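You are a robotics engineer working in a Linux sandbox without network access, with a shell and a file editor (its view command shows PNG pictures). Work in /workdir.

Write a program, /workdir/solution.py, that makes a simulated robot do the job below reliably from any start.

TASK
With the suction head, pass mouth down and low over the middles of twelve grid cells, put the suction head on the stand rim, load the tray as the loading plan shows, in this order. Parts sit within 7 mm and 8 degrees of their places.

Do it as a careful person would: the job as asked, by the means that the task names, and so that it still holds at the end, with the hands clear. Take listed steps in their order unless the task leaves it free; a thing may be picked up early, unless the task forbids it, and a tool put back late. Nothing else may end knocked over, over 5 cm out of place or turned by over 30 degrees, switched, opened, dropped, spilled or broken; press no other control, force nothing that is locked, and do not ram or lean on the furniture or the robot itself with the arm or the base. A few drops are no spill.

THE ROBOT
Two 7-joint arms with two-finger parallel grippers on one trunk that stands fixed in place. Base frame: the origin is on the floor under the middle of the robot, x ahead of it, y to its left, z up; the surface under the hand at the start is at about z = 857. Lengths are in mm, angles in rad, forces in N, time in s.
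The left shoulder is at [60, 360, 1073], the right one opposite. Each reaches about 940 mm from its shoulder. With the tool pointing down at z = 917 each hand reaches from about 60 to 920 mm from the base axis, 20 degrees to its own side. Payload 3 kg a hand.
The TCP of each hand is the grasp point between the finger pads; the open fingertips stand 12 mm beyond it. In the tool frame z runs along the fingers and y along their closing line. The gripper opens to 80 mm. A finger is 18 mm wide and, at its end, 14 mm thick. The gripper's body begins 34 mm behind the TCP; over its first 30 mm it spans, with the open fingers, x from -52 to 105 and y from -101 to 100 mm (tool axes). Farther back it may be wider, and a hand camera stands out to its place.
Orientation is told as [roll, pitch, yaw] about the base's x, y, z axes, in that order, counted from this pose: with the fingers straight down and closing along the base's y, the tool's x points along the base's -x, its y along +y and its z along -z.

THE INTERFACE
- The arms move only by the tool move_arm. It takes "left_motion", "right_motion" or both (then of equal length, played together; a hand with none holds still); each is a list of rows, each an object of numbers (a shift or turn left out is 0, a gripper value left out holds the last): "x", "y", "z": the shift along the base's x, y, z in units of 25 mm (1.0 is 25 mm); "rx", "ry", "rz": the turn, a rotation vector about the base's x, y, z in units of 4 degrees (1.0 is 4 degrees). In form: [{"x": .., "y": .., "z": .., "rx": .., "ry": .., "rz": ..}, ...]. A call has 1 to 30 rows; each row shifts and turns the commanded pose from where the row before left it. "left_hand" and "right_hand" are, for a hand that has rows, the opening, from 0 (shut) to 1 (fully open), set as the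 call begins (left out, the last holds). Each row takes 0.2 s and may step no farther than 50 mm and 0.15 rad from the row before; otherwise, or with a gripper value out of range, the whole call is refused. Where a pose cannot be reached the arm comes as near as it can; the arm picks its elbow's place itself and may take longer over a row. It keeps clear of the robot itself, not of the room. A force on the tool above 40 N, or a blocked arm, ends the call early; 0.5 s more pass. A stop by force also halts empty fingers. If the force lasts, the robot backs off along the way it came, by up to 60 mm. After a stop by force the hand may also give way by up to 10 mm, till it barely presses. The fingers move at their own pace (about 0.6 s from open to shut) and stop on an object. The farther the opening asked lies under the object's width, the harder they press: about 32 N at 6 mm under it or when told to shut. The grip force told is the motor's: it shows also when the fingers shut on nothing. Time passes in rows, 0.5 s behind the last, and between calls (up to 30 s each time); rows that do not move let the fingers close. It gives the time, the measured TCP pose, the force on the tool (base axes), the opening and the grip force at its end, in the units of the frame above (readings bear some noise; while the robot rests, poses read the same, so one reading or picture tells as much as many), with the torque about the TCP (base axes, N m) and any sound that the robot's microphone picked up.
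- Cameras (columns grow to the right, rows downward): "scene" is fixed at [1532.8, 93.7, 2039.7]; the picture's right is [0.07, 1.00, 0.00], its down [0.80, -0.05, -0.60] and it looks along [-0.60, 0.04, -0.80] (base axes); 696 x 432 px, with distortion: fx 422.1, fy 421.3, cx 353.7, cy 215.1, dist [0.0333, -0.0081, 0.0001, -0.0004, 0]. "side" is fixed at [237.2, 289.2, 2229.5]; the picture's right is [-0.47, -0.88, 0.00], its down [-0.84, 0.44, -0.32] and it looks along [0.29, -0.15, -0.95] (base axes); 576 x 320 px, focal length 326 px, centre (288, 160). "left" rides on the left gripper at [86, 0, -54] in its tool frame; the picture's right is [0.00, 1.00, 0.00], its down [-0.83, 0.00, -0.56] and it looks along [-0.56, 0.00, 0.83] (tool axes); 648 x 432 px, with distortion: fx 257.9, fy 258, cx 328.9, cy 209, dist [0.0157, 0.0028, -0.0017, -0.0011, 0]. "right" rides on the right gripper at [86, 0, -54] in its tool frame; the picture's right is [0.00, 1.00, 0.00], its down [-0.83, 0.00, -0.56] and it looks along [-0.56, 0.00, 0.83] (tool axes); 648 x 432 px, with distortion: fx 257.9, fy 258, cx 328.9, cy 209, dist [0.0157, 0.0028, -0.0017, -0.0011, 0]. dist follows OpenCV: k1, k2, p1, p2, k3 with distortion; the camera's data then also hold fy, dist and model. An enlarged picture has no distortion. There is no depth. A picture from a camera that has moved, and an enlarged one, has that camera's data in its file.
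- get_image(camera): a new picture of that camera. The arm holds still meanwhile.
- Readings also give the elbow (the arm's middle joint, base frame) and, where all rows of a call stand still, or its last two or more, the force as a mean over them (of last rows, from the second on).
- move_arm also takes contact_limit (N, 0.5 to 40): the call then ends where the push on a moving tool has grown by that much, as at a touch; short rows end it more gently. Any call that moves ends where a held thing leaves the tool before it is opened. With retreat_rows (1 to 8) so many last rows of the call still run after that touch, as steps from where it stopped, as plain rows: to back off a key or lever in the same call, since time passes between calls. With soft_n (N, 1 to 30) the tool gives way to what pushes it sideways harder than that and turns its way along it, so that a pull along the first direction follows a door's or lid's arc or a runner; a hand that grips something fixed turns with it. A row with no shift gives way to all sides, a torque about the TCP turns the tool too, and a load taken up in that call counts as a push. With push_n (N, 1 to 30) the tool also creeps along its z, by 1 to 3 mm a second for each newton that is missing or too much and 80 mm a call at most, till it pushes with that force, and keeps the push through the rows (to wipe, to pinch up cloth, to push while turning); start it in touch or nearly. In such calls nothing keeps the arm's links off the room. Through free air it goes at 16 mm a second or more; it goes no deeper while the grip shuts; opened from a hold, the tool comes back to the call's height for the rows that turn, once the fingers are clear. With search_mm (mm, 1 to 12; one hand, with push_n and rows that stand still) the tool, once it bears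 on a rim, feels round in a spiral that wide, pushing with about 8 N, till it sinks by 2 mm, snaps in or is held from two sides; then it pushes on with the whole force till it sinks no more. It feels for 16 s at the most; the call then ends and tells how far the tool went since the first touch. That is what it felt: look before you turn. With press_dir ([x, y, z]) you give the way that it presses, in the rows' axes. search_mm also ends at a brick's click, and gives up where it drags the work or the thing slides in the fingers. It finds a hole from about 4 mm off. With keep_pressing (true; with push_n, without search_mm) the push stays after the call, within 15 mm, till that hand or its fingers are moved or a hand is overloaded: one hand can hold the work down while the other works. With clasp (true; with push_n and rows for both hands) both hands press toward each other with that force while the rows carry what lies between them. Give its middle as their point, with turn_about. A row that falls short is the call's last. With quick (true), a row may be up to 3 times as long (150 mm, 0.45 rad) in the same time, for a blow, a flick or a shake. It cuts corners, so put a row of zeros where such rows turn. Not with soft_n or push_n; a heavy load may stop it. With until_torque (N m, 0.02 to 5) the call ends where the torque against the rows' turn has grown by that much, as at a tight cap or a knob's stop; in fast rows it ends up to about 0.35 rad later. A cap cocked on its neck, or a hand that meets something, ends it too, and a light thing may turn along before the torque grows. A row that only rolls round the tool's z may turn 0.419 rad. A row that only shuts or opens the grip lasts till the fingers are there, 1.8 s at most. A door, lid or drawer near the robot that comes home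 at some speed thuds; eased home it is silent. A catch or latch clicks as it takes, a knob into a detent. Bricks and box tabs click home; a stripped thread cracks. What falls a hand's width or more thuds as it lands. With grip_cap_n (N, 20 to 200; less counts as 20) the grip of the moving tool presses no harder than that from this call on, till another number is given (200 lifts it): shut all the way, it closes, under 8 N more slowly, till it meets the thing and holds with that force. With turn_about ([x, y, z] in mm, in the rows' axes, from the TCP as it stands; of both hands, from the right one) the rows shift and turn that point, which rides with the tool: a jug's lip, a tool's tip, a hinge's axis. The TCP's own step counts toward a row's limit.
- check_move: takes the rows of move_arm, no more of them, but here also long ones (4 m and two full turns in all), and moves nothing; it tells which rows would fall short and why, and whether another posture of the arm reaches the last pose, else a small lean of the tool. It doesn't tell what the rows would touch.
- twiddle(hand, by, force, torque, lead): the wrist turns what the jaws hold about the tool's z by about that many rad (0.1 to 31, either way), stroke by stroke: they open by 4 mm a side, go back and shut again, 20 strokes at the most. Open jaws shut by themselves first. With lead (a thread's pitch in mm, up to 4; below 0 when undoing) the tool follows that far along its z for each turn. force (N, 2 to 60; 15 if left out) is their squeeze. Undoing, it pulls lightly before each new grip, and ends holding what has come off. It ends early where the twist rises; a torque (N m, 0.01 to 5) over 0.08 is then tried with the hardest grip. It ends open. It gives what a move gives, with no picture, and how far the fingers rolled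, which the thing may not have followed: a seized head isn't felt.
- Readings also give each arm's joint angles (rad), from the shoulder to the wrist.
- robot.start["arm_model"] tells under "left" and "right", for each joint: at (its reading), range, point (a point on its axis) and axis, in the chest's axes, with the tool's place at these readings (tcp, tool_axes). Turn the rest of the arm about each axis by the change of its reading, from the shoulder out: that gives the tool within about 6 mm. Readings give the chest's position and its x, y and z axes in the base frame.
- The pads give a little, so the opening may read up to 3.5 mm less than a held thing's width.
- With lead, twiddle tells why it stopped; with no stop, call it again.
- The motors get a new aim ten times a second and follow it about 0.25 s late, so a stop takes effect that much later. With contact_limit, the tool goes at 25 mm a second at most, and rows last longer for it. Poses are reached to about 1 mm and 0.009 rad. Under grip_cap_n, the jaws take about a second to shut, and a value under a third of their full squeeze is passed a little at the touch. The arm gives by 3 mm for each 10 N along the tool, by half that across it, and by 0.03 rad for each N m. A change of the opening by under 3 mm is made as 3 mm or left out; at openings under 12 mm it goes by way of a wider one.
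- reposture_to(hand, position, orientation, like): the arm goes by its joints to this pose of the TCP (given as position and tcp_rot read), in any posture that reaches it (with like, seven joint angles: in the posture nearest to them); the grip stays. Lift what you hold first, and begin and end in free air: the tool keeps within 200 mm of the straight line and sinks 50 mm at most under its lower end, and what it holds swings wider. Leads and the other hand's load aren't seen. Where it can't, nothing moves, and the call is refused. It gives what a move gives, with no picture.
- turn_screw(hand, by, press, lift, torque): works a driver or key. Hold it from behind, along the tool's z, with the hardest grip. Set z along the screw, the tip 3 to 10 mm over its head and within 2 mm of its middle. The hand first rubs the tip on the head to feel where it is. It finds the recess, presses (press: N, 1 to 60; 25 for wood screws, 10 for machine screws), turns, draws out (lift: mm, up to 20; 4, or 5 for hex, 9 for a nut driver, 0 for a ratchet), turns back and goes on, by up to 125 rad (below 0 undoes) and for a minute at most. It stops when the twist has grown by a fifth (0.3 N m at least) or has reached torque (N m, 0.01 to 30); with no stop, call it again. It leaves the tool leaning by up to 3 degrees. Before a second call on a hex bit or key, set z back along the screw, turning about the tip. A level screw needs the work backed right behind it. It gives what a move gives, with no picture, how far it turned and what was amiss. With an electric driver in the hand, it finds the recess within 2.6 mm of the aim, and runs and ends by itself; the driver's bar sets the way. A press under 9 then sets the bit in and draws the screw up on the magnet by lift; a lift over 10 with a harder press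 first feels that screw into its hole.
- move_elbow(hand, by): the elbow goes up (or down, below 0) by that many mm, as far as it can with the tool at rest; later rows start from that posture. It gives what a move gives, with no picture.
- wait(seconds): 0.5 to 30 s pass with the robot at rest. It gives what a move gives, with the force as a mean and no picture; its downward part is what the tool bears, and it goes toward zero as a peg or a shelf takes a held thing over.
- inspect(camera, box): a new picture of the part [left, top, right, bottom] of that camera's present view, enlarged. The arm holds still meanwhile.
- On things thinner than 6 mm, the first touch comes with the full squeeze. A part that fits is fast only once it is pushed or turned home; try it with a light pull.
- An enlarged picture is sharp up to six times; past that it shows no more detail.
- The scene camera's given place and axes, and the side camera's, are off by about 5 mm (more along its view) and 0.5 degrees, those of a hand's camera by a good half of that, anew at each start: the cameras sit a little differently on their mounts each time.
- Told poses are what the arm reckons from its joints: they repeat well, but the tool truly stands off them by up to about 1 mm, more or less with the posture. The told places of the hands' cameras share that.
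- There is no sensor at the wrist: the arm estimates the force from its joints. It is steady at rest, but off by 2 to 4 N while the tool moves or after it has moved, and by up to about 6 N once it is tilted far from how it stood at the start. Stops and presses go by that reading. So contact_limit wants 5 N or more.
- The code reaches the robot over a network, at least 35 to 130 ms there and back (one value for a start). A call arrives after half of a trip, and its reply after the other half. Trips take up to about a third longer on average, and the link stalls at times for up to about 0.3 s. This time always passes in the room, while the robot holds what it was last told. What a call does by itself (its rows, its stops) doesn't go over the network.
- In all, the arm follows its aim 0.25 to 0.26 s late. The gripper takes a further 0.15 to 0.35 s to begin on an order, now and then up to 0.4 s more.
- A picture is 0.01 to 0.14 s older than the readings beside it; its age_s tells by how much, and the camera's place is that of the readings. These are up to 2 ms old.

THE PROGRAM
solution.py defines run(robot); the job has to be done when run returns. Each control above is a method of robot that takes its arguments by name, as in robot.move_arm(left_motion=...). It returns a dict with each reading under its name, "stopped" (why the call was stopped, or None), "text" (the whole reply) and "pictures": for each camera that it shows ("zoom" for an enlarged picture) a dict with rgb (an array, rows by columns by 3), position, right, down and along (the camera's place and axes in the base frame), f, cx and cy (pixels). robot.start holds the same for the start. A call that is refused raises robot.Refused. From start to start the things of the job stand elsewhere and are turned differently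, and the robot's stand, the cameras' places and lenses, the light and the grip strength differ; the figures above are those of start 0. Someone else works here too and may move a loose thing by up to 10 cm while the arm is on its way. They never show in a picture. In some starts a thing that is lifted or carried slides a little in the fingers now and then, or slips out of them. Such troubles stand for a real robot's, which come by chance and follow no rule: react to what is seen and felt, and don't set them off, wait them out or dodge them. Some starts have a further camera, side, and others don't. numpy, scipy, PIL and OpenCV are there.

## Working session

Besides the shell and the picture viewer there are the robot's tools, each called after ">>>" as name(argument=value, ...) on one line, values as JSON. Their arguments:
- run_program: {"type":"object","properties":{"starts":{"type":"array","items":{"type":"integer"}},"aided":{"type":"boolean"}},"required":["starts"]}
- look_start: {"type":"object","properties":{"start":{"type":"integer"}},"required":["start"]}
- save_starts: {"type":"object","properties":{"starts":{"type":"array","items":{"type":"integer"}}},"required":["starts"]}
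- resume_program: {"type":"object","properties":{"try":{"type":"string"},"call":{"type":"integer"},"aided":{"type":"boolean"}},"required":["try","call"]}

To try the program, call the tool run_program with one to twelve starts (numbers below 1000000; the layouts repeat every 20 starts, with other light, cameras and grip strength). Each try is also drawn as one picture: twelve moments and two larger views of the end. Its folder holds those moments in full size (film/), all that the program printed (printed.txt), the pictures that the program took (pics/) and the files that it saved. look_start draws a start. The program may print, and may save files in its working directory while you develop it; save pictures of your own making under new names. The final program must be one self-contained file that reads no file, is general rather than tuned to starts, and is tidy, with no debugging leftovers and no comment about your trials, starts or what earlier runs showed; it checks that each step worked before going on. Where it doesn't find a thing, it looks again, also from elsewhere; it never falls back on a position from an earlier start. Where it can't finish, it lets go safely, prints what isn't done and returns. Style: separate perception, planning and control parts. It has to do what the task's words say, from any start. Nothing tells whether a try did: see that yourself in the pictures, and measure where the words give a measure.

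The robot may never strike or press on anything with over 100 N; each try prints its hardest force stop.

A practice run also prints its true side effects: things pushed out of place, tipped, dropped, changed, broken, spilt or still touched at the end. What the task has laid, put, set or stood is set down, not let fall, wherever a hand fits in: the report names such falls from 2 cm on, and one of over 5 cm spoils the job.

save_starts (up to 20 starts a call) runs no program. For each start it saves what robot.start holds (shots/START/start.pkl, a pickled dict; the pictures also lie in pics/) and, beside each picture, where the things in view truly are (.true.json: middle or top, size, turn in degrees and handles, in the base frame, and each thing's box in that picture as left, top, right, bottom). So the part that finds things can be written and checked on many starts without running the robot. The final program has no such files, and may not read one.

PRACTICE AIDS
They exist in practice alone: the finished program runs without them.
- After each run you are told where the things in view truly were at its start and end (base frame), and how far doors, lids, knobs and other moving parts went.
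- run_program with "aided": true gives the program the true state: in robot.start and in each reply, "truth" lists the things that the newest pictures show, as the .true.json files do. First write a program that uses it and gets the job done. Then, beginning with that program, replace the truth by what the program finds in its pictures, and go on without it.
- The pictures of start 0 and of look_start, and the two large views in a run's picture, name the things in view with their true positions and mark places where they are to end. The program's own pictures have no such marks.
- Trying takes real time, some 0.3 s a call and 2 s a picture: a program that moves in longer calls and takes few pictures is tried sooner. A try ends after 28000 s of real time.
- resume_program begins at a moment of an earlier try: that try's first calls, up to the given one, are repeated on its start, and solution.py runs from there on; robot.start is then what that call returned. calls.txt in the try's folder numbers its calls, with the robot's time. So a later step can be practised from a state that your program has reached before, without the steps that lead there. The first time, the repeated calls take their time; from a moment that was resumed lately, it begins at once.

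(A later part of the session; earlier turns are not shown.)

```bash
cd /workdir && kill 5651; cat src/d_tray.py src/e_parts.py src/f_plan.py
```

```text
# =============================================================================
# Perception: the cameras' mounts and the tray
# =============================================================================

MOUNT_SPREAD = vec(6, 6, 6, 3, 3, 4)


def pad_lines(view):
    """Points and tangents on the finger pads' edges."""
    ends = np.concatenate([(PAD_EDGES + vec(0, view.gap / 2, 0)) * vec(1, side, 1) for side in (1, -1)])
    points = np.linspace(ends[:, 0], ends[:, 1], 10, axis=1).reshape(-1, 3)
    tangents = np.repeat(unit(ends[:, 1] - ends[:, 0]), 10, 0)
    return view.from_tool(points), tangents @ view.tool_axes.T


def rough_mount(view):
    """The camera's shift on its mount, from where it sees its own fingers."""
    points, tangents = pad_lines(view)
    across = np.arange(-8, 8.1, 0.7)
    shifts = lattice(across, across, np.arange(-12, 12.1, 1.5))
    support = view.support(points - (shifts @ view.axes.T)[:, None], tangents, slack=1.0)[0]
    return np.r_[0, 0, 0, shifts[support.mean(1).argmax()]]


def floor_map(view, xs, ys, z, image):
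    """The image laid out on a level plane, zero where the view does not show it."""
    pixels = view.project(lattice(xs, ys, (z,))).reshape(len(xs), len(ys), 2)
    return sample(image, pixels) * sample(view.clear, pixels)


def rough_trays(views, step=4.0):
    """Likely trays, the best first: bright bars over dark plates with bright holes."""
    xs, ys = np.arange(300, 1300, step), np.arange(-700, 700, step)
    near = lattice(np.arange(-60, 61) * step, np.arange(-60, 61) * step, (0,)).reshape(121, 121, 3)
    darkness = []
    for view in views:
        grey = blurred(view.rgb.mean(-1), 0.7)
        darkness.append(np.clip(1.6 - grey / (0.4 * np.median(grey)), 0, 1).astype(np.float32))
    found = []
    for z in np.arange(780.0, 901, 15):
        upper, lower = (sum(floor_map(view, xs, ys, height, dark - 0.3) for view, dark in zip(views, darkness))
                        for height in (z, z + NEST - 4))
        for yaw in np.radians(np.arange(-9, 10, 3)):
            tray = Tray(np.zeros(3), yaw, np.zeros((2, 2)))
            local = tray.local(near)
            plates = inside(local, (-197, 197, -126, -2))
            bars = inside(local, (-205, 205, -135, 5)) & ~tray.open_above(near, -1)
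            holes = length(near[:, :, None, :2] - tray.holes(NEST_CELLS)[:, :2]).min(-1) < 15
            around = inside(local, (-220, 220, -150, 120)) & ~inside(local, (-202, 202, -131, 3))
            score = sum(cv2.filter2D(plane, -1, kernel.astype(np.float32), borderType=cv2.BORDER_CONSTANT)
                        for plane, kernel in ((upper, 0.3 * plates - 1.3 * bars),
                                              (lower, 1.0 * plates - 2.5 * holes - 0.5 * around)))
            i, j = np.unravel_index(score.argmax(), score.shape)
            found.append((score[i, j], replace(tray, centre=vec(xs[i], ys[j], z))))
    return [tray for _, tray in sorted(found, key=lambda pair: -pair[0])]


def tray_lines(view, tray, filled=()):
    """The edges of the bars over the nests and of the nests' empty holes, for fit_edges."""
    normals = np.repeat(level(np.arange(4) * np.pi / 2), 5, 0)
    tangents = np.cross(UP, normals)
    square = normals * np.r_[CELL_HALF, 0] + tangents * np.tile(np.linspace(-20, 20, 5), 4)[:, None]
    bars = (tray.middles(NEST_CELLS)[:, None] + square @ tray.axes.T).reshape(-1, 3)
    to_bar = np.tile(normals @ tray.axes.T, (len(NEST_CELLS), 1))
    sight = view.origin - bars
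    bars_seen = (dot(sight, to_bar) > -0.15 * sight[:, 2]) & view.sees(bars)

    outward = np.tile(level(np.arange(24) * np.pi / 12), (len(NEST_CELLS), 1))
    holes = np.repeat(tray.holes(NEST_CELLS), 24, 0) + HOLE_RADIUS * outward
    near_side = dot(view.origin - holes, outward) > 0          # there the upper edge hides the lower
    holes = holes + np.outer(near_side, (NEST - 2 - FLOOR) * UP)
    sight = view.origin - holes
    at_grid = holes + sight * (tray.centre[2] - holes[:, 2:]) / sight[:, 2:]
    empty = np.repeat([cell not in filled for cell in NEST_CELLS], 24)
    holes_seen = empty & tray.open_above(at_grid, 2) & view.sees(holes) & (unit(sight)[:, 2] > 0.7)
    return [(view, bars, np.cross(to_bar, UP), bars_seen, 1),
            (view, holes, np.cross(UP, outward), holes_seen, 1)]


def measure_tray(views, tray, filled=(), spread=(3, 3, 1, 4, 1, 1, 1, 1), reaches=(3, 1.5, 1)):
    """The tray as these views show it, and the share of its edges that were found."""
    def model(numbers):
        return [line for view in views for line in tray_lines(view, Tray.from_numbers(numbers), filled)]

    numbers, shares = fit_edges(model, tray.numbers, tray.numbers, spread, reaches)
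    return Tray.from_numbers(numbers), np.mean(shares)


def find_tray(views):
    fits = [measure_tray(views, tray, spread=(20, 20, 20, 50, 1, 1, 1, 1), reaches=(8, 5, 3, 1.5))
            for tray in rough_trays(views)[:3]]
    tray, share = max(fits, key=lambda pair: pair[1])
    return tray if share > 0.45 else None


def calibrate(views, mount, tray):
    """Fits one camera's mount and the tray to views of the tray and of the fingers.
    Each view may be off a little on its own, as the arm's told pose is."""
    def model(numbers):
        lines = []
        for view, slip in zip(views, numbers[14:].reshape(-1, 3)):
            view.mount(numbers[:6])
            lines.append((view, *pad_lines(view), np.ones(80, bool), 0))
            lines += tray_lines(view, Tray.from_numbers(numbers[6:14] + np.r_[slip, np.zeros(5)]))
        return lines

    slips = np.zeros(3 * len(views))
    spread = np.r_[MOUNT_SPREAD, 10, 10, 10, 30, 2, 2, 2, 2, slips + 0.3]
    numbers, shares = fit_edges(model, np.r_[mount, tray.numbers, slips],
                                np.r_[np.zeros(6), tray.numbers, slips], spread, (3, 2, 1, 0.7))
    pads, bars, holes = np.reshape(shares, (-1, 3)).mean(0)
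    return (numbers[:6], Tray.from_numbers(numbers[6:14])) if min(pads, bars, holes) > 0.5 else None

# =============================================================================
# Perception: parts
# =============================================================================

LIKELY, SURE, CERTAIN = 0.2, 0.27, 0.42     # grades of an outline's score


def ring(radius, height):
    """Points and tangents of a circle about the z axis."""
    outward = level(np.linspace(0, 2 * np.pi, max(10, int(1.6 * radius)), endpoint=False))
    return radius * outward + height * UP, np.cross(UP, outward)


def any_fallen(axes):
    return bool(abs(axes[:, 2]).mean() < 0.94)


def outline(shape, tops, axes, view):
    """Points and tangents of the edges of a shape at many places, and which face the view."""
    frames = np.stack([*crosswise(axes), axes], 1)
    feet = tops - shape.height * axes
    eyes = (frames @ (view.origin - feet)[..., None])[..., 0]
    rings = [np.concatenate(part) for part in zip(*(ring(*r) for r in shape.rings))]
    points, tangents = ([np.broadcast_to(part, (len(tops), *part.shape))] for part in rings)
    seen = [np.ones(points[0].shape[:2], bool)]
    for (r0, h0), (r1, h1) in zip(shape.profile, shape.profile[1:]):
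        if h1 - h0 < 6:
            continue
        slope = (r1 - r0) / (h1 - h0)
        heights = np.linspace(h0 + 2, h1 - 2, int((h1 - h0) / 4.5))[:, None]
        grazing = (r0 + (eyes[:, 2] - h0) * slope) / (length(eyes[:, :2]) + 1e-6)
        for side in (1, -1):
            outward = level(bearing(eyes) + side * np.arccos(np.clip(grazing, -0.9, 0.9)))[:, None]
            points.append((r0 + (heights - h0) * slope) * outward + heights * UP)
            tangents.append(np.broadcast_to(UP + slope * outward, points[-1].shape))
            seen.append(np.broadcast_to(abs(grazing[:, None]) < 0.8, points[-1].shape[:2]))
    points, tangents, seen = (np.concatenate(part, 1) for part in (points, tangents, seen))
    to_eye = unit(eyes[:, None] - points)
    radii, heights = np.transpose(shape.profile)
    only_silhouette = shape.black and any_fallen(axes)
    for distance in (2, 6, 14, 28, 45) + (-6, -14, -28, -45) * only_silhouette:
        probe = points + distance * to_eye
        seen &= np.hypot(probe[..., 0], probe[..., 1]) > np.interp(probe[..., 2], heights, radii, 0, 0) - 0.3
    for radius, height in shape.rings:                       # no edge counts twice
        distance = (height - points[..., 2]) / (to_eye[..., 2] + 1e-9)
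        probe = points + distance[..., None] * to_eye
        seen &= (distance < 1.5) | (abs(np.hypot(probe[..., 0], probe[..., 1]) - radius) > 1.1)
    points = feet[:, None] + points @ frames
    if view.tray:
        seen &= ~view.tray.hides(points, view.origin)
    return points, tangents @ frames, seen


def evidence(views, shape, tops, axes, slack):
    """For a shape at many places: the edge support beyond chance, and the points in view.
    A fallen part's sides may match any long edge, so what runs all one way does not count."""
    fallen = any_fallen(axes)
    sums = np.zeros((2, len(tops)))
    for view in views:
        for first in range(0, len(tops), 1000):
            some = slice(first, first + 1000)
            points, tangents, seen = outline(shape, tops[some], axes[some], view)
            support, in_view, direction = view.support(points, tangents, slack)
            weights = np.array([support - 0.1, np.ones_like(support)]) * seen * in_view
            sums[:, some] += weights.sum(-1) - fallen * abs((weights * direction).sum(-1))
    return sums


def scores(views, parts):
    """How much of each outline the views show: 0 by chance, some 0.5 for a true one."""
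    total, count = evidence(views, parts[0].shape, np.array([part.top for part in parts]),
                            np.array([part.axis for part in parts]), 0.5)
    return total / (count + 12)


def nudge(views, part, shift, lean, slack=1.0):
    """The best fit among scattered places round a part's, closing in round by round."""
    scatter = np.random.default_rng(0).normal(size=(5, 300, 6))
    scatter[:, 0] = 0
    for draws, width in zip(scatter, (1, 1, 0.7, 0.45, 0.25)):
        tops = part.top + draws[:, :3] * width * shift
        axes = unit(part.axis + draws[:, 3:] * width * lean)
        best = evidence(views, part.shape, tops, axes, slack * width ** 0.5)[0].argmax()
        part = Part(part.kind, tops[best], axes[best])
    return part


def measure_part(views, part, prior=None, shift=(5, 5, 5), lean=0.1, reaches=(2.5, 1.5, 1)):
    """Lays the part's outline on the edges near it; shift and lean tell how sure the prior is."""
    prior = prior or part
    ways = np.array(crosswise(prior.axis))

    def part_of(numbers):
        return Part(part.kind, numbers[:3], unit(prior.axis + numbers[3:] @ ways))

    def model(numbers):
        guess, lines = part_of(numbers), []
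        for view in views:
            points, tangents, seen = (a[0] for a in outline(part.shape, guess.top[None], guess.axis[None], view))
            lines.append((view, points, tangents, seen & view.sees(points), 0))
        return lines

    start = np.r_[part.top, ways @ part.axis / max(part.axis @ prior.axis, 0.3)]
    numbers, _ = fit_edges(model, start, np.r_[prior.top, 0, 0], np.r_[shift, lean, lean], reaches)
    return part_of(numbers)


def peaks(table, count, size):
    """Flat indices of a table's highest local maxima."""
    tops = np.flatnonzero(table == ndimage.maximum_filter(table, size))
    return tops[np.argsort(-table.flat[tops])[:count]]


def find_standing(views, kind, tray, area, floor, count, step=2.0):
    """Things of this kind's shape that stand at this height in this area, as (score, part)."""
    shape = SHAPES[kind]
    xs, ys = np.arange(*area[:2], step), np.arange(*area[2:], step)
    tops = tray.world(lattice(xs, ys, (floor + shape.height,)))
    rings = [ring(radius, height - shape.height) for radius, height in shape.rings if height > shape.height - 3]
    points, tangents = (np.concatenate(part) for part in zip(*rings))
    total, weight = 0.0, 0.5
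    for view in views:
        shown, strength = view.sees(tops), np.zeros(len(tops))
        for some in np.array_split(np.flatnonzero(shown), shown.sum() // 8000 + 1):
            if len(some):
                support, in_view, _ = view.support(tops[some, None] + points, tangents, slack=0.8)
                strength[some] = (support * in_view).sum(1) / (in_view.sum(1) + 3)
        total = total + ndimage.maximum_filter(strength.reshape(len(xs), len(ys)), 3)
        weight = weight + shown.reshape(len(xs), len(ys))
    guesses = [Part(kind, top, UP) for top in tops[peaks(blurred(total / weight, 1.0), count, 11)]]
    return confirmed(views, guesses, vec(1.2, 1.2, 1.5), 0.07)


def find_leaning(views, kind, tray, area, floor, count, lean, step=6.0):
    """Things of this kind's shape that lean so far, or lie, at this height, as (score, part)."""
    shape = SHAPES[kind]
    xs, ys = np.arange(*area[:2], step), np.arange(*area[2:], step)
    middles = tray.world(lattice(xs, ys, (floor + shape.radius * np.sin(lean) + shape.height / 2 * np.cos(lean),)))
    ways = np.linspace(0, 2 * np.pi, int(20 * np.sin(lean) + 0.5), endpoint=False)
    ways = ways[ways < np.pi] if shape.reversible and lean > 1.5 else ways
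    axes = np.sin(lean) * level(ways) + np.cos(lean) * UP
    totals = np.array([evidence(views, shape, middles + axis * shape.height / 2, np.tile(axis, (len(middles), 1)), 2.5)[0]
                       for axis in axes])
    guesses = [Part(kind, middles[k] + axes[way] * shape.height / 2, axes[way])
               for k in peaks(totals.max(0).reshape(len(xs), len(ys)), count, 3)
               for way in np.argsort(-totals[:, k])[:2]]
    return confirmed(views, guesses, vec(2.5, 2.5, 3), 0.1)


def confirmed(views, guesses, shift, lean):
    """The guesses fitted to the views, as (score, part)."""
    fits = []
    for guess in guesses:
        near = [view for view in views if view.sees(np.array([guess.top, guess.foot])).any()]
        if near:
            part = measure_part(near, nudge(near, guess, shift, lean), guess, 3 * shift, 2 * lean)
            if part.lean < 0.06:
                part = measure_part(near, replace(part, axis=UP), lean=1e-3)
            fits.append((scores(near, [part])[0], part))
    return fits


def remeasure(views, part):
    """The part as several views show it, as (score, part)."""
    fits = confirmed(views, [part], vec(1.5, 1.5, 2), 0.07)
    return fits[0] if fits else (0, part)


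def surface_colours(views, part, radius, heights):
    """Colours, with the light's cast taken out, on the sides of the part that face the cameras."""
    colours = []
    for view in views:
        sight = view.origin - part.top
        facing = unit(sight - (sight @ part.axis) * part.axis)
        if view.sees(np.array([part.top, part.foot])).any():
            angles = np.linspace(-0.8, 0.8, 7)[:, None]
            around = np.cos(angles) * facing + np.sin(angles) * np.cross(part.axis, facing)
            points = part.foot + heights[:, None, None] * part.axis + radius * around
            grey = np.median(view.rgb[::4, ::4] / (view.rgb[::4, ::4].mean(-1, keepdims=True) + 1), (0, 1))
            colours.append(sample(view.rgb, view.project(points)) / grey)
    return np.reshape(colours, (-1, len(heights), 7, 3))


def yellowness(views, part):
    red, _, blue = surface_colours(views, part, 17.5, np.arange(25.0, 60, 5)).reshape(-1, 3).T
    return np.median((red - blue) / (red + blue + 10))


def redness(views, part):
    red, green, blue = np.moveaxis(surface_colours(views, part, 13, np.arange(42.0, 57)), -1, 0)
    return np.median((red - green) / (red + green + 10), -1).max()


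def kind_by_colour(views, part):
    if part.shape is BLANK:
        return "brass blank" if yellowness(views, part) > 0.13 else "aluminium blank"
    if part.shape is BUSH:
        return "ringed bush" if redness(views, part) > 0.09 else "bush"
    return part.kind


def apart(part, others):
    return all(length(part.spine[:, None] - other.spine).min() > 24 for other in others)


def could_be(tray, part):
    """Whether the station leaves room for the part, and gives it something to rest on."""
    spine = tray.local(part.spine)
    in_bars = inside(spine, GRID_AREA, 15) & (spine[:, 2] < 0) & ~tray.open_above(part.spine, 8)
    in_furniture = any(distance_from(box, spine).min() < 5 for box in FURNITURE)
    rests = any(abs(part.bottom - tray.centre[2] - floor) < 11 and inside(spine, area, -15).any() for floor, area in LEVELS)
    return rests and not in_furniture and not in_bars.any()


def find_parts(views, kind, tray, area, lean, known):
    """What may be things of this kind's shape and about this lean in an area, other than
    the known ones, as (score, part), the best first."""
    fits, found = [], []
    for floor, ground_area in LEVELS:
        patch = overlap(area, widened(ground_area, 12))
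        size = (patch[1] - patch[0]) * (patch[3] - patch[2])
        if min(patch[1] - patch[0], patch[3] - patch[2]) > 12 and (floor > NEST or lean < 1.2):
            count = 3 + int(size / (30000 if floor >= RIM else 12000)) + sum(inside(tray.local(part.top), patch) for part in known)
            near = (find_leaning(views, kind, tray, patch, floor, count, lean) if lean
                    else find_standing(views, kind, tray, patch, floor, 2 * count))
            fits += [(merit, part) for merit, part in near if abs(part.lean - lean) < 0.35]
    for merit, part in sorted(fits, key=lambda pair: -pair[0]):
        if merit > LIKELY and could_be(tray, part) and apart(part, known + [other for _, other in found]):
            found.append((merit, replace(part, kind=kind_by_colour(views, part))))
    return found


def refind(view, part, shift=2.0):
    """The part as one view shows it close to where it is thought to be, or None. One view
    tells heights and leans poorly, so these are kept unless others fit clearly better."""
    spread = vec(2 * shift, 2 * shift, 0.3)
    fits = [measure_part([view], part, part, spread, 0.012),
            measure_part([view], nudge([view], part, spread / 2, 0.005), part, spread, 0.012),
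            measure_part([view], nudge([view], part, spread / 2, 0.06), part, spread * (1, 1, 3), 0.1)]
    merits = scores([view], fits)
    best = (merits * (1, 0.9, 0.75)).argmax()
    return fits[best] if merits[best] > SURE else None


def refind_held(view, held):
    """The part in the fingers, in the room; it may have slid down or swung on the pads."""
    guess = held.in_room(view.tool_point, view.tool_axes)
    swings = (-0.1, 0, 0.1) if guess.lean < 0.3 else np.arange(-1.2, 1.21, 0.06)
    moved = [held.in_room(view.tool_point - slide * UP, view.tool_axes @ turn(vec(0, swing, 0)))
             for slide, swing in lattice(np.arange(-2, 13, 2), swings)]
    starts = [guess] + [moved[k] for k in np.argsort(-scores([view], moved))[:4]]
    fits = [measure_part([view], start, start, (1.5, 1.5, 0.3), 0.012) for start in starts]
    merits = scores([view], fits)
    best = 1 + merits[1:].argmax()
    return fits[best] if merits[best] > max(1.4 * merits[0], SURE + 0.05) else fits[0] if merits[0] > LIKELY else guess


def in_plain_view(view, part):
    points, _, seen = outline(part.shape, part.top[None], part.axis[None], view)
    return view.sees(points[seen]).mean() > 0.85 and unit(view.origin - part.top)[2] > 0.6
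# =============================================================================
# Perception: the loading plan
# =============================================================================

def nest_blocks(view):
    """Corners of dark blocks that may be the plan's nest columns: front left, front right,
    back right, back left, with the front edge lowest in the room."""
    grey = blurred(view.rgb.mean(-1), 0.8)
    upward = (UP @ view.axes)[:2]
    for darkness, line_width in lattice((0.55, 0.45, 0.65), (5, 7, 3)):
        dark = np.uint8(grey < darkness * np.median(grey))
        dark = cv2.morphologyEx(dark, cv2.MORPH_CLOSE, np.ones((int(line_width),) * 2))
        for contour in cv2.findContours(dark, cv2.RETR_LIST, cv2.CHAIN_APPROX_SIMPLE)[0]:
            corners = cv2.approxPolyDP(cv2.convexHull(contour), 0.025 * cv2.arcLength(contour, True), True)[:, 0]
            if len(corners) == 4 and 1500 < cv2.contourArea(corners) < 1.1 * cv2.contourArea(contour):
                corners = corners[np.argsort(corners @ upward)]
                rightward = upward[::-1] * vec(-1, 1)
                front, back = (pair[np.argsort(pair @ rightward)] for pair in (corners[:2], corners[2:]))
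                if 2 < length(back[0] - front[0]) / length(front[1] - front[0]) < 4.5:
                    yield np.float32([*front, *back[::-1]])


def read_symbol(colours, paper):
    """What a cell of the plan shows, from its colours on rings round its middle."""
    centre, band, rim = np.median(colours, 1) / paper
    if min(band[0] - band[2], centre[0] - centre[2]) > 0.35:
        return "brass blank"
    if band.mean() - centre.mean() > 0.25 and band.mean() > rim.mean():
        return "bush"
    if 0.55 < centre.mean() < 0.95 and centre[2] > centre[0] + 0.05 and abs(centre - band).max() < 0.12:
        return "aluminium blank"
    return None if abs(centre - band).max() < 0.15 else "unreadable"


def read_plan(view):
    """The plan as {cell: kind of part}, or None if the view does not show all of it."""
    angles = level(np.linspace(0, 2 * np.pi, 16, endpoint=False))[:, :2]
    rings = vec(0.04, 0.19, 0.32)[:, None, None] * angles
    middles = np.array(CELLS)[:, ::-1] + 0.5
    for corners in nest_blocks(view):
        warp = cv2.getPerspectiveTransform(np.float32([(2, 0), (4, 0), (4, 6), (2, 6)]), corners)

        def pixels(points):
            return cv2.perspectiveTransform(points.reshape(-1, 1, 2), warp).reshape(points.shape)

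        spots = pixels(middles[:, None, None] + rings)
        paper = np.median(sample(view.rgb, pixels(lattice(np.linspace(0, 2, 15), np.linspace(0, 6, 41)))), 0)
        if sample(view.clear, spots).min() < 0.5 or paper.mean() < 0.8 * np.median(view.rgb):
            continue
        symbols = [read_symbol(colours, paper) for colours in sample(view.rgb, spots)]
        if "unreadable" not in symbols and any(symbols):
            return {cell: kind for cell, kind in zip(CELLS, symbols) if kind}
    return None
```

```bash
cd /workdir && cat src/g_motion.py src/h_transfer.py
```

```text
# =============================================================================
# Planning: reach, clearance and paths
# =============================================================================

SWINGS = np.arange(-0.3, 4.65, 0.1)     # turns of the hand from straight out that the wrist allows
BLOCKED = 1e4
HOVER = 75.0                            # how far from a part the hand stops to look at it
TIPS = lattice((-9, 9), (0, 14), (12, -5))
HAND = np.r_[lattice((-22, 0, 22), np.linspace(-101, 101, 9), (-35,), (3,)),
             lattice((-30, 30), np.linspace(-101, 101, 7), (-52, -100), (4,)),
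             lattice((-52,), (-18, 18), (-47, -80), (3,)),                  # bracket
             lattice((68, 105), (-18, 18), (-38, -72), (3,)),               # camera
             [(0, 0, -130, 55), (0, 0, -207, 62)]]                          # x, y, z, radius


def finger_tips(gap):
    return np.concatenate([(TIPS + vec(0, gap / 2, 0)) * vec(1, side, 1) for side in (1, -1)])


class Limb:
    """The reach and bulk of one arm, with its elbow up."""
    UPPER, FORE, FORE_BEND, HUB, OFFSET = 326.6, 392.8, 0.212, 207.0, 88.0

    def __init__(self, side, shoulder):
        self.side, self.shoulder = side, shoulder

    def azimuth(self, points, swings):
        return bearing(points - self.shoulder) + self.side * swings

    def swing(self, pose):
        return self.side * (pose.azimuth - bearing(pose.point - self.shoulder))

    def easy_joints(self, pose):
        """Rough joint angles of the posture with the elbow up."""
        return vec(-self.side * bearing(pose.point - self.shoulder), 0.3, 0, 2, 0, 0.8, self.swing(pose) - np.pi)

    def posture(self, points, axes, gap):
        """The strain of the posture (0 at ease, 1 at a joint's limit) and balls round the arm."""
        along = axes[..., 2]
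        hub = points - self.HUB * along
        out = level(bearing(hub - self.shoulder))
        across = np.cross(UP, out)
        back = unit(np.cross(across, along))
        wrist = hub + self.OFFSET * back
        span = length(wrist - self.shoulder)
        corner = np.arccos(np.clip((span ** 2 + self.FORE ** 2 - self.UPPER ** 2) / (2 * span * self.FORE), -1, 1))
        drop = corner - np.arcsin((wrist[..., 2] - self.shoulder[2]) / span)
        bend = np.arctan2(-along[..., 2], dot(along, out)) - drop - self.FORE_BEND
        strain = np.max([(span - 660) / 57.5, (370 - span) / 100, (0.05 - bend) / 0.52, 0 * span], 0)
        to_elbow = np.sin(drop)[..., None] * UP - np.cos(drop)[..., None] * out
        housing = [hub + 110 * (np.cos(roll) * back + np.sin(roll) * np.cross(along, back))
                   for roll in (-1.1, -0.55, 0, 0.55, 1.1)]              # however the wrist is rolled
        forearm = housing + [wrist + 110 * to_elbow, wrist + 220 * to_elbow]
        tips = finger_tips(gap)
        hand = points[..., None, :] + np.r_[tips, HAND[:, :3]] @ np.swapaxes(axes, -1, -2)
        radii = np.r_[np.zeros(len(tips)), HAND[:, 3], [58] * len(housing), 70, 65]
        return strain, np.concatenate([hand, np.stack(forearm, -2)], -2), radii


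def ground(local, margin=0.0):
    """The height of the station under points of the tray's frame, at its highest nearby."""
    height = np.where(inside(local, GRID_AREA, -margin), 0, PLATE)
    for area, beyond in ((PLATE_AREA, RAIL), (WELL_AREA, RIM), (STAND_AREA, BENCH)):
        height = np.where(inside(local, area, margin), height, beyond)
    return height


def clearance(tray, parts, balls, radii):
    """The least distances of each set of balls from loose things, from furniture and from the ground."""
    local = tray.local(balls)
    on_carrier = (radii > 0) & (inside(local, CARRIER_AREAS[0]) | inside(local, CARRIER_AREAS[1]))
    over_ground = (local[..., 2] - radii - np.where(on_carrier, CARRIER, ground(local))).min(-1)
    from_furniture = from_parts = np.full(over_ground.shape, 99.0)
    for box, points in [(box, local) for box in FURNITURE] + [(BOARD_BOX, (local - BOARD_MIDDLE) @ BOARD_AXES)]:
        if (distance_from(box, points[..., 0, :]) < 600).any():
            from_furniture = np.minimum(from_furniture, (distance_from(box, points) - radii - 1).min(-1))
    low, high = balls.reshape(-1, 3).min(0, initial=1e4) - 110, balls.reshape(-1, 3).max(0, initial=-1e4) + 110
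    for part in parts:
        if (part.middle < low).any() or (part.middle > high).any():
            continue
        off = balls - part.middle
        height = off @ part.axis
        radial = np.sqrt(np.maximum(dot(off, off) - height ** 2, 0)) - part.shape.radius - 2
        distance = np.hypot(np.maximum(radial, 0), np.maximum(abs(height) - part.shape.height / 2, 0))
        from_parts = np.minimum(from_parts, (distance - radii - 0.5).min(-1))
    return from_parts, from_furniture, over_ground


def pose_costs(limb, tray, parts, points, azimuths, tilts, gap):
    """What it costs to hold the hand at each of these poses; BLOCKED where it cannot be."""
    axes = tool_axes(azimuths, tilts)
    points = np.broadcast_to(points, axes.shape[:-1])
    strain, balls, radii = limb.posture(points, axes, gap)
    swing = limb.side * (azimuths - bearing(points - limb.shoulder))
    cost = 2 * strain ** 2 + 0.4 * abs(swing) ** 0.8
    blocked = (strain > 1) | (swing < SWINGS[0] - 0.1) | (swing > SWINGS[-1] + 0.1)
    if tray is not None:
        from_parts, from_furniture, over_ground = clearance(tray, parts, balls, radii)
        cost += 4 * np.exp(-abs(from_parts) / 4) + 6 * np.exp(-abs(from_furniture) / 15)
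        blocked |= (from_parts < 0) | (from_furniture < 0) | (over_ground < 0)
    return np.where(blocked, BLOCKED, cost)


def way_out(limb, tray, points, axes):
    """How the hand leaves these poses and comes to them: straight up, or, under furniture,
    back along its fingers."""
    upward, backward = (np.min([clearance(tray, [], *limb.posture(points + share * HOVER * way, axes, FULL_GAP)[1:])[1]
                                for share in (0.5, 1)], 0) for way in (UP, -axes[..., 2]))
    return np.where((upward >= np.minimum(backward, 15))[..., None], UP, -axes[..., 2])


def cheapest_path(costs, start, goal):
    """The cheapest chain of neighbouring entries of a table, as rows of indices."""
    index = np.arange(costs.size).reshape(costs.shape)
    pairs = [(index[:-1], index[1:], 1), (index[:, :-1], index[:, 1:], 1),
             (index[:-1, :-1], index[1:, 1:], 1.4), (index[:-1, 1:], index[1:, :-1], 1.4)]
    a, b = (np.concatenate([pair[k].ravel() for pair in pairs]) for k in (0, 1))
    steps = np.concatenate([np.full(pair[0].size, pair[2]) for pair in pairs])
    graph = sparse.csr_matrix((steps * (costs.flat[a] + costs.flat[b]), (a, b)), (costs.size,) * 2)
    _, towards = dijkstra(graph, directed=False, indices=index[goal], return_predecessors=True)
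    chain = [index[start]]
    while chain[-1] != index[goal]:
        chain.append(towards[chain[-1]])
    return np.c_[np.unravel_index(chain, costs.shape)]


def smoothed(values, sigma):
    """Rounds the corners of a sequence and keeps its ends."""
    pad = int(4 * sigma) + 1
    padded = np.pad(np.asarray(values, float), ((pad, pad), (0, 0)), "reflect", reflect_type="odd")
    return ndimage.gaussian_filter1d(padded, sigma, axis=0)[pad:-pad]


def interpolate(at, knots, values):
    return np.stack([np.interp(at, knots, column) for column in np.transpose(values)], -1)


def evenly(corners, step):
    """Rows at even steps along a chain of rows of (x, y, z, tilt)."""
    corners = np.array(corners)
    way = np.r_[0, np.cumsum(length(np.diff(corners, axis=0) * vec(1, 1, 1, 120)) + 1)]
    return interpolate(np.linspace(0, way[-1], int(way[-1] / step) + 2), way, corners)


def steer(limb, tray, parts, track, start, goal, gap):
    """Turns the hand along a track of (x, y, z, tilt) so that it stays in reach and clear.
    Gives rows of (x, y, z, tilt, azimuth), or None."""
    azimuths = limb.azimuth(track[:, None, :3], SWINGS)
    costs = pose_costs(limb, tray, parts, track[:, None, :3], azimuths, track[:, 3:], gap)
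    ends = [(row, int(abs(SWINGS - limb.swing(pose)).argmin())) for row, pose in ((0, start), (len(track) - 1, goal))]
    costs[ends[0]] = costs[ends[1]] = 0
    chain = cheapest_path(costs + 2, *ends)
    if costs[tuple(chain.T)].max() >= BLOCKED:
        return None
    path = np.c_[track[chain[:, 0]], azimuths[tuple(chain.T)]]
    path = np.r_[[np.r_[track[0], start.azimuth]], path[1:-1], [np.r_[track[-1], goal.azimuth]]]
    return smoothed(path, 0.8)


def plan_travel(limb, tray, parts, start, goal, gap):
    """A path for the empty hand: up, across and down; or None."""
    base = tray.centre[2] if tray else min(start.point[2], goal.point[2]) - 140
    for rise in (140, 200, 300, 400):
        z = max(base + rise, min(start.point[2], goal.point[2]))
        if length((start.point - goal.point)[:2]) < 110 and rise == 140:
            z = max(base + 115, min(start.point[2], goal.point[2]))
        corners = [np.r_[pose.point[:2], max(pose.point[2], z) if lifted else pose.point[2], pose.tilt]
                   for pose, lifted in ((start, False), (start, True), (goal, True), (goal, False))]
        path = steer(limb, tray, parts, evenly(corners, 20), start, goal, gap)
        if path is not None:
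            return path
    return None


def plan_views(limb, tray, parts, eye, tilts=(0.55, 0.4, 0.7, 0.2), swing=0.0):
    """Poses, the best first, that put the camera at the eye, about this far swung."""
    swings, tilt = lattice(SWINGS, tilts).T
    azimuths = limb.azimuth(eye, swings)
    points = eye - tool_axes(azimuths, tilt) @ CAMERA_POINT
    costs = pose_costs(limb, tray, parts, points, azimuths, tilt, FULL_GAP)
    costs += 3 * abs(tilt - tilts[0]) + abs(swings - swing)
    return [Pose(points[k], azimuths[k], tilt[k]) for k in np.argsort(costs) if costs[k] < BLOCKED]



def plan_stretch(limb, tray, goal):
    """A pose on the way to the goal, far from everything, where the arm may change its posture."""
    point = tray.world(vec(-150, np.clip(tray.local(goal.point)[1], -420, 320), 270))
    return Pose(point, limb.azimuth(point, np.clip(limb.swing(goal), 0, 4)), 0.2)
# =============================================================================
# Planning: grips, places and routes for a held part
# =============================================================================

TILTS = np.arange(-0.7, 1.01, 0.05)
EASY_HOLD = 0.5             # the tool's tilt to a part at which the camera sees it best
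SWEEP_HEIGHT, SWEEP_COUNT = 8.0, 12


@dataclass
class Grip:
    cost: float
    pose: Pose
    way_out: np.ndarray
    opening: float
    held: Part              # the part as it will sit in the tool frame


@dataclass
class Placing:
    cost: float
    spot: np.ndarray
    pose: Pose


def hold_of(held):
    """The tool's tilt at which the held part is upright."""
    return np.arctan2(held.axis[0], -held.axis[2])


def hang(held, tilt):
    """How far the held part reaches below the tool point."""
    return -held.in_room(np.zeros(3), tool_axes(0, tilt)).bottom


def holding(held, spots, azimuths, tilt):
    """The tool points at which the held part rests with its foot on these spots."""
    return spots - (tool_axes(azimuths, tilt) @ held.foot) * vec(1, 1, 0) + hang(held, tilt) * UP


def release_gap(held):
    return min(held.shape.grip_width + 14, FULL_GAP)


def place_costs(limb, tray, parts, held, spots, tilt):
    """Costs and azimuths, by spot and swing, of holding the part just over these spots."""
    azimuths = limb.azimuth(spots[:, None], SWINGS)
    points = holding(held, spots[:, None], azimuths, tilt)
    points[..., 2] = np.maximum(points[..., 2], tray.centre[2] + 19)
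    return pose_costs(limb, tray, parts, points, azimuths, tilt, release_gap(held)), azimuths


def plan_placing(limb, tray, parts, held, spots, tilt=None):
    """The best way to put the part on one of the spots, the earlier preferred: upright, or,
    with a tilt given, as it lies then and with its top towards the shoulder."""
    if not len(spots):
        return Placing(BLOCKED, None, None)
    lying, tilt = tilt is not None, hold_of(held) if tilt is None else tilt
    costs, azimuths = place_costs(limb, tray, parts, held, spots, tilt)
    costs += np.arange(len(spots))[:, None]
    if lying:
        costs += 20 * dot(tool_axes(azimuths, tilt) @ held.axis, unit(spots - limb.shoulder)[:, None]) + 20
    best = np.unravel_index(costs.argmin(), costs.shape)
    spot, azimuth = spots[best[0]], azimuths[best]
    return Placing(costs[best], spot, Pose(holding(held, spot, azimuth, tilt), azimuth, tilt))


def grips(limb, tray, parts, part, failed):
    """The ways to take the part, as the best one for each hold; unlike the poses that failed."""
    shape, best = part.shape, {}
    lying = part.lean > 1.0
    ends = [part] + [Part(part.kind, part.foot, -part.axis)] * int(lying and shape.reversible)
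    swings, tilts = lattice(SWINGS, TILTS).T
    for end, (spare, surcharge) in product(ends, ((34 if lying else 20, 0), (11, 4))):
        opening = min(shape.grip_width + spare, FULL_GAP)
        centre = end.top - (7 if lying else shape.grip_depth) * end.axis
        azimuths = limb.azimuth(centre, swings)
        axes = tool_axes(azimuths, tilts)
        along = end.axis @ axes                                  # the part's axis in the tool frame
        holds, skews = np.arctan2(along[:, 0], -along[:, 2]), abs(along[:, 1])
        lead = 0 if lying else np.maximum(12 * np.sin(holds) - 9 * np.cos(holds), 0)[:, None]
        points = centre - lead * unit(np.cross(end.axis, axes[..., 1]))
        fingers = np.r_[finger_tips(opening), finger_tips(shape.grip_width)]
        tips = tray.local(points[:, None] + fingers @ np.swapaxes(axes, 1, 2))
        floor = np.maximum(ground(tips, 2), part.bottom - tray.centre[2])
        raised = np.maximum(floor + 1.5 - tips[..., 2], 0).max(1)
        points[:, 2] += raised
        costs = surcharge + 3 * abs(holds - EASY_HOLD) + (30 if lying else 8) * skews + raised
        for pose in failed:
            costs += 15 * np.exp(-(length(points - pose.point) / 25) ** 2 - (length(axes - pose.axes) ** 2).sum(1) / 0.3)
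        usable = np.flatnonzero((skews < (spare / 60 if lying else 0.25)) & (abs(holds) < 1.8) & (raised < 9.5))
        ways = way_out(limb, tray, points[usable], axes[usable])
        costs[usable] += np.max([pose_costs(limb, tray, parts, points[usable] + shift, azimuths[usable], tilts[usable], opening)
                                 for shift in (0, ways * HOVER / 2, ways * HOVER)], 0)
        drawn = at_height(part.middle, part.bottom + shape.radius) + ways[:, None] * vec(0.3, 0.6, 1)[:, None] * HOVER
        costs[usable] += BLOCKED * (ways[:, 2] < 1) * (np.min(clearance(tray, parts, drawn, shape.radius)[:2], 0) < 0)
        for k, way in zip(usable, ways):
            key = round(holds[k] / 0.05)
            if costs[k] < (best[key].cost if key in best else BLOCKED):
                held = squeezed(end.in_tool(points[k], axes[k]))
                best[key] = Grip(costs[k], Pose(points[k], azimuths[k], tilts[k]), way, opening, held)
    return sorted(best.values(), key=lambda grip: grip.cost)


def squeezed(held):
    """The part in the tool frame once the pads have centred and squared it."""
    return Part(held.kind, held.top * vec(1, 0, 1), unit(held.axis * vec(1, 0, 1)))


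def best_grip(options, cost_of_use):
    """The grip that costs least together with its use, or None."""
    best, least = None, BLOCKED
    for grip in options:
        if grip.cost < least and (cost := grip.cost + cost_of_use(grip)) < least:
            best, least = replace(grip, cost=cost), cost
    return best


def spare_spots(tray, parts):
    """Free spots on the bare bench, those midway between the arms first."""
    spots = tray.world(lattice(np.linspace(*SPARE_AREA[1::-1], 2), np.arange(*SPARE_AREA[2:], 65), (BENCH,)))
    spots = [spot for spot in spots if all(length((spot - part.middle)[:2]) > 110 for part in parts)]
    return np.array(sorted(spots, key=lambda spot: abs(spot[1]) - spot[0])[:8]).reshape(-1, 3)


def rim_spots(tray, parts):
    """Free spots on the stand's rim, from the head's resting place towards the robot."""
    spots = tray.world(HEAD_REST - np.outer(np.arange(0, 200, 20), (1, 0, 0)))
    return np.array([spot for spot in spots if all(length(spot - part.foot) > 75 for part in parts)]).reshape(-1, 3)


def plan_sweep(limb, tray, parts, held):
    """The cells that the held head can pass over, in a winding line from the front, with
    the azimuth for each."""
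    cells = sorted(CELLS, key=lambda cell: (cell[0], cell[1] * (-1) ** (cell[0] + 1)))
    costs, azimuths = place_costs(limb, tray, parts, held, tray.middles(cells) + SWEEP_HEIGHT * UP, hold_of(held))
    return [(cell, row[cost.argmin()]) for cell, cost, row in zip(cells, costs, azimuths) if cost.min() < BLOCKED]


def sweep_cost(limb, tray, parts, held):
    """What it costs to sweep in this hold, the front rows above all, and to rest the head."""
    cells = [cell for cell, _ in plan_sweep(limb, tray, parts, held)]
    if len(cells) < SWEEP_COUNT:
        return BLOCKED
    missed = len(set(CELLS[:SWEEP_COUNT]) - set(cells))
    return 10 * missed + plan_placing(limb, tray, parts, held, rim_spots(tray, parts)).cost


def carry_height(tray, parts, points, radius):
    """How high the bottom of a carried part has to be over these points."""
    height = ground(tray.local(points), radius + 10)
    height = tray.centre[2] + np.where(height < BENCH, height, CARRIER) + 11
    for part in parts:
        ends = np.linspace(part.top, part.foot, 3)
        near = length((points[..., None, :] - ends)[..., :2]).min(-1) < radius + part.shape.radius + 9
        top = ends[:, 2].max() + part.shape.radius * np.sin(part.lean) + 4 * (part.shape is HEAD)
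        height = np.where(near, np.maximum(height, top + 11), height)
    return height


def plan_route(limb, tray, parts, radius, start, goal, step=12.0):
    """Points for the bottom of a carried part: low, round what stands about, and over firm ground."""
    xs, ys = np.arange(*STATION_AREA[:2], step), np.arange(*STATION_AREA[2:], step)
    local = lattice(xs, ys, (0,)).reshape(len(xs), len(ys), 3)
    points = tray.world(local)
    firm = sum(inside(local, area, -1) for area in BENCH_AREAS + RIM_AREAS) > 0
    risk = np.select([firm, inside(local, GRID_AREA), inside(local, PLATE_AREA), inside(local, WELL_AREA)],
                     [0.0, 3.0, 0.5, 2.0], 12.0)
    climb = np.maximum(carry_height(tray, parts, points, radius + 8) - tray.centre[2] - CARRIER - 11, 0)
    out = length((points - limb.shoulder)[..., :2])
    farthest = max(length((np.array([start, goal]) - limb.shoulder)[:, :2]).max(), 800)
    costs = 1 + blurred(risk, 2.5) + blurred(climb, 0.8) / 4 + 50 * ((out > farthest + 3) | (out < 330))
    for box in FURNITURE:
        distance = distance_from(box[:4], local[..., :2])
        costs += 50 * (distance < radius + 8) * (box[4] < 150) + 6 * np.exp(-distance / 45)
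    ends = [tuple(np.clip(np.round((tray.local(p)[:2] - (xs[0], ys[0])) / step), 0, np.array(costs.shape) - 1).astype(int))
            for p in (start, goal)]
    route = smoothed(np.r_[[start], points[tuple(cheapest_path(costs, *ends)[1:-1].T)], [goal]], 1.2)
    needed = carry_height(tray, parts, route, radius)
    way = np.r_[0, np.cumsum(length(np.diff(route[:, :2], axis=0)))]
    route[:, 2] = (needed - 0.5 * np.maximum(abs(way[:, None] - way) - 2 * step, 0)).max(1)
    return route


def plan_carry(limb, tray, parts, held, start, goal):
    """A path that takes the held part to just above the goal. The hand changes its tilt at
    the first place where it can, with the part lifted so that it may swing."""
    swings = max(abs(pose.tilt - hold_of(held)) for pose in (start, goal)) > 0.3
    route = plan_route(limb, tray, parts, held.shape.height if swings else held.shape.radius, start.point, goal.point)
    for rise, share in product((0, 30, 80), (0, 1, 0.5, 0.25, 0.75) if swings else (0,)):
        split = round(share * (len(route) - 1))
        before, after = (np.c_[points + (hang(held, tilt) + rise) * UP, np.full(len(points), tilt)]
                         for points, tilt in ((route[:split + 1], start.tilt), (route[split:], goal.tilt)))
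        before[0, 2] = max(before[0, 2], start.point[2])
        turning = np.array([before[-1], after[0]])
        turning[:, 2] = max(turning[:, 2].max(), swings * (route[split, 2] + held.shape.height + 10))
        end = np.r_[route[-1] + hang(held, goal.tilt) * UP, goal.tilt]
        track = evenly(np.r_[[np.r_[start.point, start.tilt]], before, turning, after, [end]], 12)
        path = steer(limb, tray, parts, track, start, goal, held.shape.grip_width)
        if path is not None:
            return path
    raise Trouble(f"no clear way for the {held.kind}")
```

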